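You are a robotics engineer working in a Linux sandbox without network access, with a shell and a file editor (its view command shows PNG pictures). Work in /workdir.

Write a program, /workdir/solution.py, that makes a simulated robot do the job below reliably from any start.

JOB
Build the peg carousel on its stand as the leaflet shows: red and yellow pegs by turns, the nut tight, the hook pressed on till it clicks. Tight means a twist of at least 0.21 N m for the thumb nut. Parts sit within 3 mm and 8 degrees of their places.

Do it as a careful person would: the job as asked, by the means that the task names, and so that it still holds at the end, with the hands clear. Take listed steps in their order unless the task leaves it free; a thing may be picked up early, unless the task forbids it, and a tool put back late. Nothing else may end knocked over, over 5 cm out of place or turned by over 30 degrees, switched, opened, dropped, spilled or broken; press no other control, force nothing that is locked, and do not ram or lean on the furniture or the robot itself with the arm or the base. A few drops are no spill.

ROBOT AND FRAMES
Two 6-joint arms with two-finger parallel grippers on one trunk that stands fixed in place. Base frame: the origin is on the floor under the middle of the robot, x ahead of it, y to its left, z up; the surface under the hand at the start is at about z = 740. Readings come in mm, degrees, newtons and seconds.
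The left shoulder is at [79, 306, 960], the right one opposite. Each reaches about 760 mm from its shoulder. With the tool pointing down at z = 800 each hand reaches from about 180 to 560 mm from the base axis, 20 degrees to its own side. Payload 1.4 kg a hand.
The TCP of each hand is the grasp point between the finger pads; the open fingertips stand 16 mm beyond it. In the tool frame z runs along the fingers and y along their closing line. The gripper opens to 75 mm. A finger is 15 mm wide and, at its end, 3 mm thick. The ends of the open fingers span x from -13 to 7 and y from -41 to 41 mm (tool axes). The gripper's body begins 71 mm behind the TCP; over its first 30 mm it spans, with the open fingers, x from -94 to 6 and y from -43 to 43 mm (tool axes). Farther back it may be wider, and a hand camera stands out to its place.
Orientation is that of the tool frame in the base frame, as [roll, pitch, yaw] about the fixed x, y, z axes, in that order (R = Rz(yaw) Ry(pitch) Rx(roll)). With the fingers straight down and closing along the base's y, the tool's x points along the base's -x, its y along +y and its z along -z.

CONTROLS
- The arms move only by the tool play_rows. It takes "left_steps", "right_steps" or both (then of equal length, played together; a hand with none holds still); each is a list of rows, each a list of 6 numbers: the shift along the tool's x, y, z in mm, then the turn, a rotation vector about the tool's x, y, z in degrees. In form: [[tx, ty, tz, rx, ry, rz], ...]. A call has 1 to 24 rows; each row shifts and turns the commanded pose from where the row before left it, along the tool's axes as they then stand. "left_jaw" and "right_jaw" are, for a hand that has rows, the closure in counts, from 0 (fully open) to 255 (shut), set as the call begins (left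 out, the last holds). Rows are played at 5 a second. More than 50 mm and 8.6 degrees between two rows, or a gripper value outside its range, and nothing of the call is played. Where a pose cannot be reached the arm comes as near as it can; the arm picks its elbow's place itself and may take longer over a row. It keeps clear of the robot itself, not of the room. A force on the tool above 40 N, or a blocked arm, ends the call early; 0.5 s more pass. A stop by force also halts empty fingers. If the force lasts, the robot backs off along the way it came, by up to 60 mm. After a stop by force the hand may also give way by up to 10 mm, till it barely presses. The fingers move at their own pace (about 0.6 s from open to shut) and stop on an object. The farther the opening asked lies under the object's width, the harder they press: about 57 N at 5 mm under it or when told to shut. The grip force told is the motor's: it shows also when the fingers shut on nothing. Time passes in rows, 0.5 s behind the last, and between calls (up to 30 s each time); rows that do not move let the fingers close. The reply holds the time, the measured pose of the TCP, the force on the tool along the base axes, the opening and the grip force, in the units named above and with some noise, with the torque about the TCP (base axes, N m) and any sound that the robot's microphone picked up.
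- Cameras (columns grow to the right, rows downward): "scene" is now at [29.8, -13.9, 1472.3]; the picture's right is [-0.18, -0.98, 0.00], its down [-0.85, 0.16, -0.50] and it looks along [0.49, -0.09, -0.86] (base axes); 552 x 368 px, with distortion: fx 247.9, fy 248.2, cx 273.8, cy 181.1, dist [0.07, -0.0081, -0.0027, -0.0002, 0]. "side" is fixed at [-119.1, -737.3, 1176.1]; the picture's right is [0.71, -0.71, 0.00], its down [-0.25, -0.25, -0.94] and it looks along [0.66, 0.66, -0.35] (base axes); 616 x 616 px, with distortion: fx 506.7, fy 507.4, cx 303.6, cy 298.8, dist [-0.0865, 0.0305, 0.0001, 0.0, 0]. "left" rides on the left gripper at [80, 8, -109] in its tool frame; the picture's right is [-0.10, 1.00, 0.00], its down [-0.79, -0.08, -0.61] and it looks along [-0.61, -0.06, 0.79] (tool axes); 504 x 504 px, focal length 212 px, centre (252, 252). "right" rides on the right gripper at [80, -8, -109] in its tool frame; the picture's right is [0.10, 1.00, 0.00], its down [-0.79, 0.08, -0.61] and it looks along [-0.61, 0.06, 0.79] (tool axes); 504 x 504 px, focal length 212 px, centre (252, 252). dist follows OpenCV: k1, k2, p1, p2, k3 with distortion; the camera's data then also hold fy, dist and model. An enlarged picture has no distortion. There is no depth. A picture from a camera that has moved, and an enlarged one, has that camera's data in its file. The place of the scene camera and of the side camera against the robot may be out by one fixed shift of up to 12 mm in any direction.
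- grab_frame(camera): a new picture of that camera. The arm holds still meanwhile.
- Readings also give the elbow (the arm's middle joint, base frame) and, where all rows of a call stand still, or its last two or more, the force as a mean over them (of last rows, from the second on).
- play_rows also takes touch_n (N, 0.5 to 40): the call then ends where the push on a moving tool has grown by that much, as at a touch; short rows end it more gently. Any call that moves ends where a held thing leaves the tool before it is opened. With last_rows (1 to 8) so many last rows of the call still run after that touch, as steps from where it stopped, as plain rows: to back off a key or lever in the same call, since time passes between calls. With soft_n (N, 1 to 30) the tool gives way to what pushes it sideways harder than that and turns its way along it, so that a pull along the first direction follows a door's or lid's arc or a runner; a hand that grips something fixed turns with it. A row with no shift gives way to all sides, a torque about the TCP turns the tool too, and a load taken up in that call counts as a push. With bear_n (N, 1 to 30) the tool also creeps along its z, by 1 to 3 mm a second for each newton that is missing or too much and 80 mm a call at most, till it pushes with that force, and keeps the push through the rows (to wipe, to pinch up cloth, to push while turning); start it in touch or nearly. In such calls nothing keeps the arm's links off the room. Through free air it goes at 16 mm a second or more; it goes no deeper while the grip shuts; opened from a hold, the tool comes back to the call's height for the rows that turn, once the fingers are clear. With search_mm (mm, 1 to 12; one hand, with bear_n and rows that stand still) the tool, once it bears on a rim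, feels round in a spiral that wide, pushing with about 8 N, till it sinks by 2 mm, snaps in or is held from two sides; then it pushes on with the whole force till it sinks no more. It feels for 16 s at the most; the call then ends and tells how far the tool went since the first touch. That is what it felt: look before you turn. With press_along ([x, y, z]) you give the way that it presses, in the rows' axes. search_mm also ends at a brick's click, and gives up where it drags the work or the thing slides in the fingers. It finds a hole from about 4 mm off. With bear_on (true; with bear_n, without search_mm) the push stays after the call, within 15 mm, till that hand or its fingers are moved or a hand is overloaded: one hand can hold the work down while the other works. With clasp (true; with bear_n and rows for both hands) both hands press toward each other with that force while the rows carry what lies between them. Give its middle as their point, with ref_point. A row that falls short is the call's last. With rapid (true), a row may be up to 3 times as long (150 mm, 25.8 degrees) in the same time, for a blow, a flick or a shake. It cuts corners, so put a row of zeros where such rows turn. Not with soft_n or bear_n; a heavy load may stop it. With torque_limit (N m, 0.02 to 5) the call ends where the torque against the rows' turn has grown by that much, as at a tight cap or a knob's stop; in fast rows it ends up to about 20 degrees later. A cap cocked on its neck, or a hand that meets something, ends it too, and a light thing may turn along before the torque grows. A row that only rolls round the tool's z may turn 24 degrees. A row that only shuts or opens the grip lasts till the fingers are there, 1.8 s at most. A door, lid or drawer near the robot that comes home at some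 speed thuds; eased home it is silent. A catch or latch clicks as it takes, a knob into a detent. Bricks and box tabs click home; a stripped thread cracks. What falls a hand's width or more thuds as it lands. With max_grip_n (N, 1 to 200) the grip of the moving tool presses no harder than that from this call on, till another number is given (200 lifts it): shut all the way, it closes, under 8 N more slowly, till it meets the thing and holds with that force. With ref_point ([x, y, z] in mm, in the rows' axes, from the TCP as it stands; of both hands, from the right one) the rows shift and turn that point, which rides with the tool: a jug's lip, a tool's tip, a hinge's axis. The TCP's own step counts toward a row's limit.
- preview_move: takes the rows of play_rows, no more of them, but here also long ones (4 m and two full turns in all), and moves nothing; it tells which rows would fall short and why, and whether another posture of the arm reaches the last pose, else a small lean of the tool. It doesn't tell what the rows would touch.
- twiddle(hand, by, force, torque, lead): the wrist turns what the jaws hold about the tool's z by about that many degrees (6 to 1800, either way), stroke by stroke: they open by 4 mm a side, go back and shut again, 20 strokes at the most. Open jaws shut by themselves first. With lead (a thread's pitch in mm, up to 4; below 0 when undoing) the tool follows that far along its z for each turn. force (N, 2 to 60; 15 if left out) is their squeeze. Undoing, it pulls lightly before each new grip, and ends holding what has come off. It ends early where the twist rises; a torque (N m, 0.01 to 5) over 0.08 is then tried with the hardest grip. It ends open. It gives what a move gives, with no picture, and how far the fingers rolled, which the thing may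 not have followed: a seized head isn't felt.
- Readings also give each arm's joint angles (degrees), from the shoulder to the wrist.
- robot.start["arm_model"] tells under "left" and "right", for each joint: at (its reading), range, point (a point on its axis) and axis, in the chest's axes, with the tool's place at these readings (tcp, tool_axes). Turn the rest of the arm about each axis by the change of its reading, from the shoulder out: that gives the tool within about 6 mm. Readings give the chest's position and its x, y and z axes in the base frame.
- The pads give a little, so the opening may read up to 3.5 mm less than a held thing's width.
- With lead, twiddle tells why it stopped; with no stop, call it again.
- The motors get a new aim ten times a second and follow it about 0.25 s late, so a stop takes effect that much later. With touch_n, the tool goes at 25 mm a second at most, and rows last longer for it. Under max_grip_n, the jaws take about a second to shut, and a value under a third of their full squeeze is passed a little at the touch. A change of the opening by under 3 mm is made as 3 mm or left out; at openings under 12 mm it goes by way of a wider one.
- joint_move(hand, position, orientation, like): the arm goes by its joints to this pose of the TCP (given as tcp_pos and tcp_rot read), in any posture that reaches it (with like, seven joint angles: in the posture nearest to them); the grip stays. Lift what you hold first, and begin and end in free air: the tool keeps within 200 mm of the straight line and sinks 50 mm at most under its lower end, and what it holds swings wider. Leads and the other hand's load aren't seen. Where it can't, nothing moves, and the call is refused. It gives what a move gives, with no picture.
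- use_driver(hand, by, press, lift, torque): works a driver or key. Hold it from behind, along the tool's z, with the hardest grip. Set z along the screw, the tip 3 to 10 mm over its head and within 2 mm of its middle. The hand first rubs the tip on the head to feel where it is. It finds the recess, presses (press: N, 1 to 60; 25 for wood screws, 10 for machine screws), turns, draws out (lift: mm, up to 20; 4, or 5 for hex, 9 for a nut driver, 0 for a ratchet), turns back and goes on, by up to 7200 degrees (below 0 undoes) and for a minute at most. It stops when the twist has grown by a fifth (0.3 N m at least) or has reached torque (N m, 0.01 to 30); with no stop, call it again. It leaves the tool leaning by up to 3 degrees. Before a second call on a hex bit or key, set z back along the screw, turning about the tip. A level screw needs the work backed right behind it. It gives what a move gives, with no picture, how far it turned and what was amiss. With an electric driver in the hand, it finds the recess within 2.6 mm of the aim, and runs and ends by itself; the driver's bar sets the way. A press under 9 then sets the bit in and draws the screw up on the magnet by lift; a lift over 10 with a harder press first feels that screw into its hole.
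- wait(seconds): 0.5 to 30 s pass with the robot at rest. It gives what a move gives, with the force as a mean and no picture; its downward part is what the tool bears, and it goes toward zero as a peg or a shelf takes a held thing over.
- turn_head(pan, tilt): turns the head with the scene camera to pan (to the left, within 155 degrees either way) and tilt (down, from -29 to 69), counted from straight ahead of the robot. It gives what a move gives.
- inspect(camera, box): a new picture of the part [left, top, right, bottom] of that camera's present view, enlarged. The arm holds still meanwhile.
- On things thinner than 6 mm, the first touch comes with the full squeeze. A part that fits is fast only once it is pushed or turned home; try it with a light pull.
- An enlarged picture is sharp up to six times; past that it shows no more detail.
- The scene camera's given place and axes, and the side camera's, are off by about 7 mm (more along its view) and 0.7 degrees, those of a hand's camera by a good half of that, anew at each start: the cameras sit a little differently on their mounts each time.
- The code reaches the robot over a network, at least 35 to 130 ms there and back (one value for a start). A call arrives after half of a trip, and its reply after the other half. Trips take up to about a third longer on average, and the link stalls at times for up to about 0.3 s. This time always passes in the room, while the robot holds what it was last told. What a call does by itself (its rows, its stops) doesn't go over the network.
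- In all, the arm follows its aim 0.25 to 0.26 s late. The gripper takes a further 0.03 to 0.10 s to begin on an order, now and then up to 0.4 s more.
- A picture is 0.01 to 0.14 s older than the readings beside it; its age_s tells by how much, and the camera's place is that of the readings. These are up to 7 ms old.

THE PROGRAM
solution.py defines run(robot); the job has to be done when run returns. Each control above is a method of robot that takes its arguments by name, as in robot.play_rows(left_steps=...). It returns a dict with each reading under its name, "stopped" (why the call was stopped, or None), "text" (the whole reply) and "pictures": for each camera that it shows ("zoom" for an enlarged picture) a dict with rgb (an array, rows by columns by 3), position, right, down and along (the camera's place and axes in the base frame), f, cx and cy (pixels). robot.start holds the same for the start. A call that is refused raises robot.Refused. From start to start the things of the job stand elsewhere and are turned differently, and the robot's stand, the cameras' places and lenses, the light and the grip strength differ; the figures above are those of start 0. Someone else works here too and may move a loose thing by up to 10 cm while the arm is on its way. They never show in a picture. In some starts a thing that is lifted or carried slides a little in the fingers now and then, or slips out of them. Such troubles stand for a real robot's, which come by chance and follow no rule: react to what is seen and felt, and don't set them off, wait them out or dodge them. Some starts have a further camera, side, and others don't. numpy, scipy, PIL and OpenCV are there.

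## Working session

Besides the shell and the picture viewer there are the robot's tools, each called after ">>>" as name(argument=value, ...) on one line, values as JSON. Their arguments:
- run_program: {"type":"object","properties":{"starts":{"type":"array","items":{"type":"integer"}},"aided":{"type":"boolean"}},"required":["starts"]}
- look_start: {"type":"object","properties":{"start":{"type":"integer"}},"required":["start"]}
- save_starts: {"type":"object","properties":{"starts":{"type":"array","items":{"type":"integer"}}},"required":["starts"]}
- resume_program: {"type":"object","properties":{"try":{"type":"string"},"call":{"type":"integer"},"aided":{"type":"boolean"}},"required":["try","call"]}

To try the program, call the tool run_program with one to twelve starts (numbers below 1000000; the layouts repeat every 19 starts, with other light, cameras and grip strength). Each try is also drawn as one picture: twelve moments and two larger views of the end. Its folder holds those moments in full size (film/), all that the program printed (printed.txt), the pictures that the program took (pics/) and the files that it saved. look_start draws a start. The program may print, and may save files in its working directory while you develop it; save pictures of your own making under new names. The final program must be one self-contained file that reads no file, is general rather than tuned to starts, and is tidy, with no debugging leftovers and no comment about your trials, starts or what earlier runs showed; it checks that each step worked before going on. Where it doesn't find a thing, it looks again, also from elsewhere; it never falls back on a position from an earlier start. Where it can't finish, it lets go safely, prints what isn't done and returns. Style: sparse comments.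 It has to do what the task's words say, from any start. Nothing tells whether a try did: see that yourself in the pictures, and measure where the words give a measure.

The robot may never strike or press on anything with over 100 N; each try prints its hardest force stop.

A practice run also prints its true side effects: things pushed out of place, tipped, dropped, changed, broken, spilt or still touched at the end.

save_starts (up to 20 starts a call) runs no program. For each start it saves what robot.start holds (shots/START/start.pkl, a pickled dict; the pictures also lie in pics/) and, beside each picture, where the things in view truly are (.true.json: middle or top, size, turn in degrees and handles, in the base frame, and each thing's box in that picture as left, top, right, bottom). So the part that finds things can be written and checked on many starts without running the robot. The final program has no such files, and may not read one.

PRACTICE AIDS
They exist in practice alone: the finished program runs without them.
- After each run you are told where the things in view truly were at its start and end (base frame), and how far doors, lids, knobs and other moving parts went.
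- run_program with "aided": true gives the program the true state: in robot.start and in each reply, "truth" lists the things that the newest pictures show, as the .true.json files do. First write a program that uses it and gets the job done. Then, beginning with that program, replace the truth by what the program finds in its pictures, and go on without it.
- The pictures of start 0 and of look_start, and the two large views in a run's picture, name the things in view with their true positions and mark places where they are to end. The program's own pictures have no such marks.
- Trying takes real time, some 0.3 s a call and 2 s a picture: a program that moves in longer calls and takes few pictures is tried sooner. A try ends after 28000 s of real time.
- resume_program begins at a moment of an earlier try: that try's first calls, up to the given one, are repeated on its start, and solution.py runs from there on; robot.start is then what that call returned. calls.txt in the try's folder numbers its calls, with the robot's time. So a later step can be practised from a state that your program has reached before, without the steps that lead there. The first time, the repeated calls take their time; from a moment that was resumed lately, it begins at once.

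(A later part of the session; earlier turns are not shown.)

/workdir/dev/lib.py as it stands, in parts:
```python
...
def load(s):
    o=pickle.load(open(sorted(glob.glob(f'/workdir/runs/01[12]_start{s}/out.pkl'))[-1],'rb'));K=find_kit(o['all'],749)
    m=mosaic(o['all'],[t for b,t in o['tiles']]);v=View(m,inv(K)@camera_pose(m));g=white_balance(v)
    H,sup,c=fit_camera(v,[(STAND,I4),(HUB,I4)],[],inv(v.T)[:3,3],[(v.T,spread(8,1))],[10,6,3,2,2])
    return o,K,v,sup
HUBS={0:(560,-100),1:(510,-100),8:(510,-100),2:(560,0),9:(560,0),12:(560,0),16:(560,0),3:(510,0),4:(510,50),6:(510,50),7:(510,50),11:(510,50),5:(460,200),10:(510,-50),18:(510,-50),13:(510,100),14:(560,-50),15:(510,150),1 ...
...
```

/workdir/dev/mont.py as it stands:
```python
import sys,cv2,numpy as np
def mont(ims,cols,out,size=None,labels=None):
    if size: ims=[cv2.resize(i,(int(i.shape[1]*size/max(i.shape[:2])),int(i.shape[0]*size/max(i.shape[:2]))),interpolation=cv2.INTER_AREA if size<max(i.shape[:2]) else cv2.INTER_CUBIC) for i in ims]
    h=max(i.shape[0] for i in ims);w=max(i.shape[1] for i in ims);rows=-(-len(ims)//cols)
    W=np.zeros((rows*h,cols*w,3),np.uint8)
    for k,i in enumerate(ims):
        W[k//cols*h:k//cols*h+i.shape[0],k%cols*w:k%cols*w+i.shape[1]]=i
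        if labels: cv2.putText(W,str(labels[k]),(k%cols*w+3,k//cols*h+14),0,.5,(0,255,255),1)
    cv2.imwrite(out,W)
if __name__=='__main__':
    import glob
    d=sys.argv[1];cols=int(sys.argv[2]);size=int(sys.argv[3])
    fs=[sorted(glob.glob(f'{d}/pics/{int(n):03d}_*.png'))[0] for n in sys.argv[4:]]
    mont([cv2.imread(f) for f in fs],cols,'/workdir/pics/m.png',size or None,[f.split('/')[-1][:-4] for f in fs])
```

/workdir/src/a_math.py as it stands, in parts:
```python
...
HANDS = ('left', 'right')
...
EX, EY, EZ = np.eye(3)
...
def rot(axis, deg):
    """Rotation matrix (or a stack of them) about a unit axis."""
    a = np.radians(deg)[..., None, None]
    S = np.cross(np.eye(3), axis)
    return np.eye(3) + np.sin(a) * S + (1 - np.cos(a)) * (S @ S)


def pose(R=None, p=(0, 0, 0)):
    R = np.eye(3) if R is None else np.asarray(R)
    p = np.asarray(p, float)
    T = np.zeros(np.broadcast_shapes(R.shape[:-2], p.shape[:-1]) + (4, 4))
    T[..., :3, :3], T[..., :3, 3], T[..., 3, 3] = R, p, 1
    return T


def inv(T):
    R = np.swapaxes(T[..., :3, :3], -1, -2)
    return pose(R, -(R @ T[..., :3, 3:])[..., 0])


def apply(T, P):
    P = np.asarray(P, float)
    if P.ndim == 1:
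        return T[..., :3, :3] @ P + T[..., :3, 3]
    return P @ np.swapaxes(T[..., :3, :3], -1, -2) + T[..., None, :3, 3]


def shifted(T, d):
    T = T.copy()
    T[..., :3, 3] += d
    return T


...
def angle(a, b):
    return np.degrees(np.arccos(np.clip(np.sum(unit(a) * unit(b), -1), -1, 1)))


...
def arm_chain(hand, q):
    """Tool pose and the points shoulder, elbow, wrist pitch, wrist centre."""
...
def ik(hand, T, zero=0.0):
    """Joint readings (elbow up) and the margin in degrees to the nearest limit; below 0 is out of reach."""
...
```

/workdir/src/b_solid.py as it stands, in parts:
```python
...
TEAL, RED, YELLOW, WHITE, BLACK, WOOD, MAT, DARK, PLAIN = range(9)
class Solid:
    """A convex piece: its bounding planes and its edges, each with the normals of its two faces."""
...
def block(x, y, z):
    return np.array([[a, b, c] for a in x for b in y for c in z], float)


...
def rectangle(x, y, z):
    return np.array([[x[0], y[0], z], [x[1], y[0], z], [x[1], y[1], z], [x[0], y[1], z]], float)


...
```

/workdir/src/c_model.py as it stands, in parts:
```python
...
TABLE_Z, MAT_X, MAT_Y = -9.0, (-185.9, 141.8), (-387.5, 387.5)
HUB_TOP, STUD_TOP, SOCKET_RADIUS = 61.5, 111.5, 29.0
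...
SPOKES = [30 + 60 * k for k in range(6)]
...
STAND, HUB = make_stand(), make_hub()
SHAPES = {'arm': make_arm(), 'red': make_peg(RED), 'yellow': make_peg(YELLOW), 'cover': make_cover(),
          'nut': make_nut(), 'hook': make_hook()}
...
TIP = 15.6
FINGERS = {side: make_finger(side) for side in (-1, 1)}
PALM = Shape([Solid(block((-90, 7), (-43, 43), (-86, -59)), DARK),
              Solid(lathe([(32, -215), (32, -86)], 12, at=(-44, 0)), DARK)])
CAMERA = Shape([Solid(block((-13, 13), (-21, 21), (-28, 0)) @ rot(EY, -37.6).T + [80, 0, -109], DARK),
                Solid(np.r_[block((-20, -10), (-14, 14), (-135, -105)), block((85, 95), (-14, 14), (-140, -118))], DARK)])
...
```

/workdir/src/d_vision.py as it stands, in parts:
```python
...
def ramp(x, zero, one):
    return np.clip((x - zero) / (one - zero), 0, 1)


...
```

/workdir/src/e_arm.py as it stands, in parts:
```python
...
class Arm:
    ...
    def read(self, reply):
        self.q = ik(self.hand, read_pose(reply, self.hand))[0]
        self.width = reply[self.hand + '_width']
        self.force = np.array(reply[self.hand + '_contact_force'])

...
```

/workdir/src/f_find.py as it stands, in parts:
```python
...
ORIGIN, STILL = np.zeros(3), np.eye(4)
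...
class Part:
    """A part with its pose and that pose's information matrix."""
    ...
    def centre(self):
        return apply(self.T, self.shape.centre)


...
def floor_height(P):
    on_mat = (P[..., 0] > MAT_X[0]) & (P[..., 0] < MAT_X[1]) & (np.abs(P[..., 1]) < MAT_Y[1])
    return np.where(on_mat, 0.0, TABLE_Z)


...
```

View /workdir/pics/m.png

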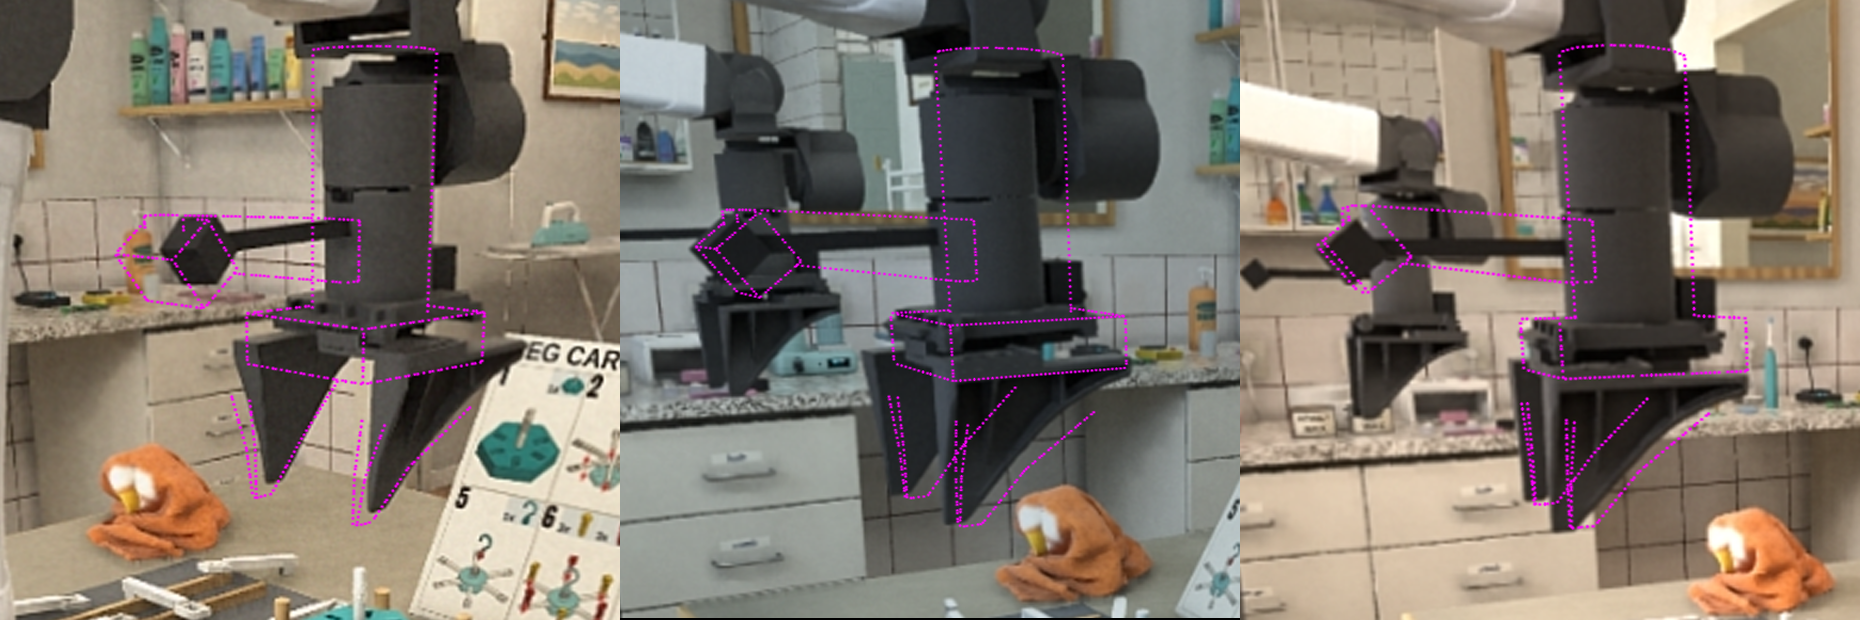

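```bash
cd /workdir; cat > src/g_room.py <<'E'


# ---------------------------------------------------------------- room to move

class Field:
    """The distance to some convex pieces, kept on a grid."""

    def __init__(self, solids, step, reach=22.0):
        self.step = step
        self.low = np.min([s.low for s in solids], 0) - reach - step
        self.size = ((np.max([s.high for s in solids], 0) + reach + step - self.low) / step).astype(int) + 2
        self.grid = np.full(self.size, reach, np.float32)
        for s in solids:
            a, b = self.cell(s.low - reach), self.cell(s.high + reach) + 1
            P = np.moveaxis(np.mgrid[a[0]:b[0], a[1]:b[1], a[2]:b[2]], 0, -1) * step + self.low
            outside = np.linalg.norm(P - np.clip(P, s.low, s.high), axis=-1)
            depth = np.array([s.depth(layer) for layer in P])
            part = self.grid[a[0]:b[0], a[1]:b[1], a[2]:b[2]]
            np.minimum(part, np.where(outside > 0, np.maximum(depth, outside), depth), out=part)

    def cell(self, P):
        return np.clip((P - self.low.astype(np.float32)) / np.float32(self.step) + 0.5, 0, self.size - 1.0).astype(np.int32)

    def at(self, P):
        i = self.cell(P)
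        return self.grid[i[..., 0], i[..., 1], i[..., 2]]


def skin(solids, spacing):
    """Points spread over the edges and faces of convex pieces."""
    edges, faces = [], []
    for s in solids:
        for i, j, *_ in s.edges:
            edges.append(np.linspace(s.points[i], s.points[j], int(np.linalg.norm(s.points[i] - s.points[j]) / spacing * 2) + 2))
        P = np.stack(np.meshgrid(*(np.arange(a + spacing / 2, b, 1.5 * spacing) for a, b in zip(s.low, s.high))), -1).reshape(-1, 3)
        out = P @ s.planes[:, :3].T + s.planes[:, 3]
        near = np.flatnonzero((out.max(1) < 0) & (out.max(1) > -1.5 * spacing))
        faces.append(P[near] - out[near].max(1)[:, None] * s.planes[out[near].argmax(1), :3])
    P = np.concatenate([s.points for s in solids] + edges + faces)
    return P[np.unique(np.floor(P / spacing), axis=0, return_index=True)[1]]


FINGER_FIELD, BODY_FIELD = Field(FINGERS[1].solids, 1.0), Field(PALM.solids + CAMERA.solids, 3.0, 30.0)
FIELDS = {kind: Field(shape.solids, 1.0, 16.0) for kind, shape in SHAPES.items()}
SKINS = {shape: skin(shape.solids, 3.5 if shape in (STAND, HUB) else 2.5) for shape in (STAND, HUB, *SHAPES.values())}
FINGER_SKIN, BODY_SKIN = skin(FINGERS[1].solids, 4.0), skin(PALM.solids + CAMERA.solids, 10.0)
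FINGER_CORNERS, BODY_CORNERS = FINGERS[1].corners, np.r_[PALM.corners, CAMERA.corners]
PLATFORM = Solid(block((-100, 155), (-440, 440), (700, 895)), PLAIN)
BODY_MARGIN = 5.0


def both_fingers(P, opening):
    P = P + np.multiply.outer(np.asarray(opening, float) / 2, EY)[..., None, :]
    return np.concatenate([P, P * [1, -1, 1]], -2)


def least(field, T, cloud, corners, fold=None):
    """For each pose of a field, its least distance to a cloud of points (x, y, z, margin)."""
    span = apply(T, corners).reshape(-1, 3)
    cloud = cloud[((cloud[:, :3] > span.min(0) - 25) & (cloud[:, :3] < span.max(0) + 25)).all(1)].astype(np.float32)
    room, back = np.full(len(T), 99.0), inv(T).astype(np.float32)
    if len(cloud):
        chunk = max(1, 200000 // len(cloud))
        for n in range(0, len(T), chunk):
            P = cloud[:, :3] @ np.swapaxes(back[n:n + chunk, :3, :3], 1, 2) + back[n:n + chunk, None, :3, 3]
            if fold is not None:
                P[..., 1] = np.abs(P[..., 1]) - fold[n:n + chunk, None]
            room[n:n + chunk] = (field.at(P) - cloud[:, 3]).min(1)
    return room


def gripper_room(T, opening, cloud):
    """The gripper's least distance to a cloud, for each of its poses."""
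    half = np.broadcast_to(np.asarray(opening, np.float32) / 2, len(T))
    return np.minimum(least(FINGER_FIELD, T, cloud, both_fingers(FINGER_CORNERS, 2 * half.max()), half),
                      least(BODY_FIELD, T, cloud[::2], BODY_CORNERS) - BODY_MARGIN)


def part_room(kind, T, cloud):
    return least(FIELDS[kind], T, cloud, block(*zip(SHAPES[kind].low, SHAPES[kind].high)))


def floor_room(T, opening):
    """The gripper's height over the mat or the table."""
    P = np.concatenate([apply(T, both_fingers(FINGER_CORNERS, np.broadcast_to(opening, len(T)))),
                        apply(T, BODY_CORNERS) - BODY_MARGIN * EZ], 1)
    return (P[..., 2] - floor_height(P)).min(1)


def marked(P, margin=0.0):
    return np.c_[P, np.full(len(P), margin)]


def cloud_of(bodies, margin=0.0):
    return marked(np.concatenate([apply(T, SKINS[shape]) for shape, T in bodies]), margin)


def gripper_cloud(T, opening):
    return np.r_[marked(apply(T, both_fingers(FINGER_SKIN, opening)), 1.0), marked(apply(T, BODY_SKIN), 5.0)]


class World:
    """What is known of the things on the table, in the kit frame."""

    def __init__(self, kit, clutter):
        self.parts, self.hub, self.kit = [], STILL.copy(), kit
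        self.clutter = clutter + [Solid(apply(inv(kit), PLATFORM.points), PLAIN)]
        rim = np.concatenate([np.linspace(a, b, 120) for a, b in zip(*(np.roll(rectangle(MAT_X, MAT_Y, 0), n, 0) for n in (0, 1)))])
        self.fixed = np.r_[cloud_of([(STAND, STILL)]), marked(rim, -1.0), marked(skin(self.clutter, 12.0), 8.0)]

    def bodies(self, *without):
        return [(STAND, STILL), (HUB, self.hub)] + [p.body for p in self.parts if p not in without and p.T is not None]

    def cloud(self, *without):
        loose = [cloud_of([p.body], 0.0 if p.place else 1.5) for p in self.parts if p not in without and p.T is not None]
        return np.concatenate([self.fixed, cloud_of([(HUB, self.hub)])] + loose)

    def move_hub(self, T):
        for p in self.parts:
            if p.place:
                p.T = T @ inv(self.hub) @ p.T
        self.hub = T

    def wrist_room(self, hand, q):
        """The room that the wrist's motors and the forearm have from large things."""
        unrolled = q * [1, 1, 1, 1, 1, 0]
        T, joints = arm_chain(hand, unrolled)
        P = np.stack([joints[..., 3, :] - 60 * T[..., :3, 0], joints[..., 2, :], joints[..., 1:3, :].mean(-2)], -2)
        P = apply(inv(self.kit), P.reshape(-1, 3))
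        return np.min([s.depth(P) for s in self.clutter], 0).reshape(*q.shape[:-1], 3).min(-1) - 45
E
cat > src/h_plan.py <<'E'


# ---------------------------------------------------------------- grasps and plans

LOOK_BACK, NEVER = 55.0, np.inf
PAD = np.stack(np.meshgrid(np.linspace(-1, 1, 9), np.linspace(-1, 1, 9)), -1).reshape(-1, 2)


def grip_patches(kind):
    """Where a part can be pinched: middle, closing axis, width, long axis, half sizes, a good pad area and a cost."""
    around = [rot(EZ, a) @ EX for a in range(0, 180, 15)]
    peg = [((0, 0, 7), EX, 17, EZ, (6, 9), 100, 0), ((0, 0, 7), EY, 21, EZ, (6, 7), 100, 0),
           ((0, 0, -16), EY, 10, EZ, (12, 8), 120, 0.6), ((0, 0, -36), EY, 10, EZ, (10, 6), 100, 0.8),
           ((0, 0, -16), EX, 17, EZ, (12, 5), 100, 0.6)]
    return {
        'arm': [((x, 0, 5.8), axis, width, EX, (18, 5.2), 170, abs(x - 36) / 100)
                for x in (8, 24, 36, 48, 66) for axis, width in ((EY, 12), (EZ, 11.6))],
        'red': peg, 'yellow': peg,
        'cover': [((0, 0, 9.3), axis, 30, EZ, (6, 3), 55, 0) for axis in around],
        'nut': [((0, 0, 5.4), axis, 29, EZ, (5.3, 3), 50, 0) for axis in around] + [((0, 0, 5.4), EZ, 10.7, EX, (10, 10), 100, 0.5)],
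        'hook': [((0, 0, 9), axis, 20, EZ, (8.5, 3), 70, 0) for axis in around]
        + [((0, 0, 74), EX, 7.3, EY, (8, 3), 80, 0.3), ((0, 5, 34), EX, 7.3, EZ, (9, 4), 80, 0.6)]}[kind]


class Grasps:
    """Tool poses in a part's frame, with the part's width there and a cost for a poor hold."""

    def __init__(self, kind):
        poses, widths, costs = [], [], []
        for middle, axis, width, long, half, good, cost in grip_patches(kind):
            patch = middle + (PAD * half) @ [long, np.cross(axis, long)]
            for y in (axis, -axis):
                R = rot(y, np.arange(0, 360, 7.5)) @ np.c_[np.cross(y, long), y, long]
                for depth in (1.5, 4.0, 7.0, 10.5):
                    T = pose(R, middle - R @ [1 - 0.3 * depth, 0, TIP - depth])
                    P = apply(inv(T), patch)
                    inside = np.minimum(np.minimum(TIP - P[..., 2], 7 - P[..., 0]), P[..., 0] + 5 + 0.87 * (TIP - P[..., 2]))
                    share = ramp(inside, -0.5, 1.5).mean(1) * 4 * half[0] * half[1] / good
                    poses.append(T)
                    widths.append(np.full(len(T), float(width)))
                    costs.append(np.where(share > 0.35, cost + 3 * np.maximum(1 - share, 0) ** 2, NEVER))
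        poses, widths, costs = map(np.concatenate, (poses, widths, costs))
        own = marked(SKINS[SHAPES[kind]][::2])
        keep = np.isfinite(costs)
        for back, gap_wide in ((0, 0), (0, 8), (20, 8), (40, 8)):
            keep[keep] = gripper_room(backed(poses[keep], back), widths[keep] + gap_wide, own) > gap_wide * 0.3 - 0.8
        self.T, self.width, self.cost = poses[keep], widths[keep], costs[keep]


def backed(T, distance):
    return shifted(T, -np.asarray(distance, float)[..., None] * T[..., :3, 2])


GRASPS = {kind: Grasps(kind) for kind in SHAPES if kind != 'yellow'}
GRASPS['yellow'] = GRASPS['red']


def places(kind):
    """The places of a kind of part on the hub: a name and the poses that count as the same."""
    def spun(p, step, phase=0):
        return pose(rot(EZ, np.arange(0.0, 360, step) + phase), p)

    if kind == 'arm':
        return {('arm', a): spun(rot(EZ, a) @ [SOCKET_RADIUS, 0, HUB_TOP], 360, a) for a in SPOKES}
    if kind in ('red', 'yellow'):
        return {(kind, a): spun(rot(EZ, a) @ [EYE_RADIUS, 0, HUB_TOP + 8], 180, a) for a in SPOKES[kind == 'yellow'::2]}
    return {(kind, 0): spun([0, 0, STACK[kind]], 15)}


EYE_RADIUS, STACK = 122.7, {'cover': 73.1, 'nut': 88.4, 'hook': 99.5}
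HOVER = {'arm': 22.0, 'red': 64.0, 'yellow': 64.0, 'cover': 50.0, 'nut': 35.0, 'hook': 26.0}
PLACES = {kind: places(kind) for kind in SHAPES}
OPENINGS = (20.0, 9.0)


class Planner:
    """Finds the grasps, hands and stops that take a part to a place."""

    def __init__(self, rig, world):
        self.arms, self.world = rig.arms, world

    def reach(self, hand, T, rise=0.0):
        """The cost of a hand's posture at tool poses, also when backed off and lifted."""
        cost = np.zeros(T.shape[:-2])
        for X, weight in ((T, 1.0), (backed(T, LOOK_BACK), 0.2), (shifted(T, rise * EZ), 0.5)):
            q, margin = self.arms[hand].joints(X)
            cost += np.where(margin > 2, weight * (1.2 * np.exp(-margin / 8) + 0.5 * np.exp((26 - np.maximum(q[..., 2], 26)) / 20)), NEVER)
            if X is T:
                cost += 0.1 * (q[..., 5] / 90) ** 2 + 0.15 * (1 + T[..., 2, 2]) / 0.25
                fine = np.isfinite(cost)
                cost[fine] += np.where(self.world.wrist_room(hand, q[fine]) > 10, 0, NEVER)
        return cost

    def access(self, T, width, cloud):
        """The cost of the tight spots on the way to tool poses, and the opening to come with."""
        cost, opening = np.full(len(T), NEVER), width + OPENINGS[0]
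        for extra, price in zip(OPENINGS, (0, 0.35)):
            room = np.minimum(floor_room(T, width + extra) * 2 + 1, 8.0)
            for back in (0, 8, 20, 36, LOOK_BACK):
                todo = np.flatnonzero((room > 1.2) & (cost > price + 0.1))
                if len(todo):
                    room[todo] = np.minimum(room[todo], gripper_room(backed(T[todo], back), width[todo] + extra, cloud))
            new = np.where((room > 1.2) & (cost > price + 0.1), price + 1.5 * ((8 - room) / 7) ** 2, NEVER)
            cost, opening = np.minimum(cost, new), np.where(new < cost, width + extra, opening)
        return cost, opening

    def costs(self, part, poses, rise, wanted=True, ghosts=None):
        """Per pose of the part, hand and grasp: the cost of being there. Without ghosts, obstacles are left out."""
        grasps = GRASPS[part.kind]
        T = poses[:, None] @ grasps.T
        cost = np.full((len(poses), 2, len(grasps.T)), NEVER)
        upright = (T[..., 2, 2] < 0.2) & wanted
        for h, hand in enumerate(HANDS):
            cost[:, h][upright] = self.reach(hand, T[upright], rise)
        n, g = np.nonzero(np.isfinite(cost).any(1))
        if len(n) and ghosts is None:
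            cost[n, :, g] += np.where(floor_room(T[n, g], grasps.width[g] + OPENINGS[1]) > 0.1, 0, NEVER)[:, None]
        elif len(n):
            cost[n, :, g] += self.access(T[n, g], grasps.width[g], np.r_[self.world.cloud(part), ghosts])[0][:, None]
        return cost
E
cat > dev/p1.py <<'E'
import time;t=time.time()
exec(open('/workdir/dev/lib.py').read());print('load',time.time()-t,{k:len(g.T) for k,g in GRASPS.items()},{k:len(SKINS[s]) for k,s in SHAPES.items()},len(SKINS[STAND]))
class FA:
    def __init__(s,h,K): s.h=h;s.K=K
    def joints(s,T): return ik(s.h,s.K@T)
def world(s):
    K,parts,cl=pickle.load(open('/workdir/dev/worlds.pkl','rb'))[s];K=pose(None,[*HUBS[s],749])
    w=World(K,[Solid(c,PLAIN) for c in cl]);w.parts=[Part(*p) for p in parts]
    class R: arms={h:FA(h,K) for h in HANDS}
    return w,Planner(R,w)
NO=np.zeros((0,4))
if __name__=='__main__':
  for s in map(int,sys.argv[1:]):
    w,P=world(s);out=[];t=time.time();G={}
    for p in w.parts:
        c=P.costs(p,p.T[None],30,ghosts=NO)[0]+GRASPS[p.kind].cost
        if p.kind not in G: G[p.kind]=np.array([P.costs(p,X[:1] if p.kind in('cover','nut') and 0 else X,HOVER[p.kind]).min(0) for X in PLACES[p.kind].values()])
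        d=(G[p.kind]+c).min((1,2))
        out.append(f'{p.kind[:3]} {c.min():.1f}:'+','.join('%.0f'%x if x<99 else '-' for x in d))
    print(s,'%.1fs'%(time.time()-t),' | '.join(out))
E
python3 dev/p1.py 0 12 17
```

```text
load 2.7085561752319336 {'arm': 2312, 'red': 1650, 'cover': 861, 'nut': 4992, 'hook': 3973, 'yellow': 1650} {'arm': 586, 'red': 464, 'yellow': 464, 'cover': 978, 'nut': 247, 'hook': 739} 5303
0 2.4s cov 1.1:1 | hoo 0.7:1 | red 0.1:2,0,0 | red 0.2:-,0,1 | red 0.2:1,0,1 | yel 0.1:1,0,2 | yel 0.4:2,1,2 | yel 0.1:2,0,- | nut 1.3:1 | arm 0.5:-,-,-,-,-,2 | arm 0.3:-,2,1,0,1,- | arm 0.1:-,-,-,-,-,2 | arm 1.1:2,2,-,-,-,2 | arm 1.7:-,3,2,-,-,- | arm 0.9:3,3,-,-,-,3
12 2.7s cov inf:- | hoo 2.7:- | red 0.4:-,1,1 | red 0.7:-,1,1 | red 0.1:-,0,0 | yel 0.0:1,0,2 | yel 0.1:1,0,1 | yel 0.1:-,0,- | nut 1.6:3 | arm 0.2:3,1,1,1,2,2 | arm 0.2:3,1,1,1,-,2 | arm 0.2:3,-,-,-,3,1 | arm 0.9:-,2,1,2,-,- | arm inf:-,-,-,-,-,- | arm 0.2:-,-,-,-,-,1
17 3.1s cov inf:- | hoo 1.6:- | red 0.1:0,0,0 | red 0.1:0,0,0 | red inf:-,-,- | yel 0.0:0,0,1 | yel 0.2:0,0,2 | yel 0.0:0,0,0 | nut 0.4:0 | arm 0.2:-,0,0,0,1,- | arm 0.2:-,0,0,0,1,- | arm 0.2:0,0,0,0,0,0 | arm 0.4:0,1,-,-,0,0 | arm 1.3:1,2,-,-,1,1 | arm 0.1:-,-,-,-,-,-
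```

```bash
cd /workdir; python3 - <<'E'
s=open('src/h_plan.py').read()
s=s.replace("""for axis, width in ((EY, 12), (EZ, 11.6))],""","""for axis, width in ((EY, 12), (EZ, 11.6))]
        + [((x, 0, 5.8), rot(EX, a) @ EY, 16.2, EX, (18, 1.5), 40, ROUGH) for x in (14, 36, 60) for a in (25, 40, 52, 65, -25, -40, -52, -65)],""")
s=s.replace("LOOK_BACK, NEVER = 55.0, np.inf","LOOK_BACK, NEVER, ROUGH = 55.0, np.inf, 2.0")
s=s.replace("poses, widths, costs = [], [], []","poses, widths, costs, rough = [], [], [], []")
s=s.replace("""                    poses.append(T)
""","""                    poses.append(T)
                    rough.append(np.full(len(T), cost == ROUGH))
""")
s=s.replace("poses, widths, costs = map(np.concatenate, (poses, widths, costs))","poses, widths, costs, rough = map(np.concatenate, (poses, widths, costs, rough))")
s=s.replace("self.T, self.width, self.cost = poses[keep], widths[keep], costs[keep]","self.T, self.width, self.cost, self.rough = poses[keep], widths[keep], costs[keep], rough[keep]")
open('src/h_plan.py','w').write(s)
E
cat > dev/p2.py <<'E'
exec(open('/workdir/dev/p1.py').read().split("if __name__")[0])
for s in range(19):
    w,P=world(s);out=[]
    for p in w.parts:
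        G=GRASPS[p.kind];c=P.costs(p,p.T[None],30,ghosts=NO)[0]+G.cost;c0=P.costs(p,p.T[None],30)[0]+G.cost
        if c.min()>1.9:
            h,g=np.unravel_index(c.argmin(),c.shape);T=p.T@G.T[g]
            out.append(f'{p.kind[:3]}{p.centre[:2].round()} up{p.T[2,2]:.1f} {c.min():.1f}/{c0.min():.1f} {"R" if G.rough[g] else ""} t{angle(T[:3,2],-EZ):.0f}')
    gl=[P.costs(Part(k,I4,0),X,HOVER[k],~GRASPS[k].rough).min() for k in ('arm','red','yellow','cover','nut','hook') for X in PLACES[k].values()]
    print(s,'goals max %.1f'%max(gl),' | '.join(out))
E
python3 dev/p2.py
```

```text
load 3.3578455448150635 {'arm': 6636, 'red': 1650, 'cover': 861, 'nut': 4992, 'hook': 3973, 'yellow': 1650} {'arm': 586, 'red': 464, 'yellow': 464, 'cover': 978, 'nut': 247, 'hook': 739} 5303
0 goals max 0.5 
1 goals max 0.3 arm[124. 269.] up1.0 2.5/2.3 R t30
2 goals max 0.5 hoo[  -5. -222.] up-0.1 2.1/0.2  t21 | arm[ 92. 150.] up1.0 2.4/2.3 R t30
3 goals max 0.3 arm[159. 320.] up1.0 2.5/2.3 R t43
4 goals max 0.3 cov[  46. -312.] up-1.0 inf/inf  t98 | arm[ 91. 112.] up1.0 2.2/0.7 R t28
5 goals max 0.2 
6 goals max 0.3 arm[104. 125.] up1.0 2.3/2.2 R t26 | arm[159. 346.] up0.0 2.7/0.8  t42
7 goals max 0.3 nut[  90. -200.] up1.0 2.0/0.3  t22 | arm[ 67. 133.] up1.0 2.4/2.2 R t39
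8 goals max 0.3 arm[129. 131.] up1.0 2.8/2.3 R t34 | arm[ 25. 101.] up1.0 2.1/0.3  t29
9 goals max 0.5 hoo[  11. -117.] up-0.1 inf/0.2  t83 | nut[  90. -200.] up1.0 2.0/0.4  t36 | arm[110. 133.] up1.0 2.8/2.4 R t30
10 goals max 0.3 hoo[   4. -117.] up-0.1 inf/0.1  t85
11 goals max 0.3 yel[-127. -273.] up-0.1 inf/0.0  t84
12 goals max 0.5 cov[ 233. -301.] up1.0 inf/inf  t83 | hoo[  -2. -197.] up-0.1 2.7/0.1  t20 | arm[158. 284.] up1.0 2.9/2.4 R t40
13 goals max 0.3 arm[133. 184.] up1.0 2.4/2.3 R t26 | arm[107. 262.] up-1.0 2.5/0.9  t30
14 goals max 0.5 hoo[  69. -106.] up-0.1 2.2/0.6  t20 | nut[  83. -166.] up1.0 inf/0.4  t179 | arm[ 48. 267.] up1.0 2.7/2.2 R t27 | arm[146. 226.] up-1.0 inf/2.4  t100
15 goals max 0.3 cov[ 232. -280.] up1.0 inf/inf  t82 | hoo[ 49. -98.] up-0.1 2.1/0.2  t17 | arm[122. 300.] up-0.1 inf/2.7  t94
16 goals max 0.5 nut[  90. -200.] up1.0 inf/0.4  t179 | arm[108. 321.] up1.0 2.3/2.3 R t40
17 goals max 0.1 cov[ 262. -250.] up1.0 inf/inf  t82 | red[ -82. -224.] up-0.1 inf/0.1  t84
18 goals max 0.3 arm[184. 343.] up-1.0 inf/inf  t90 | arm[ 68. 221.] up0.0 inf/0.4  t93
```

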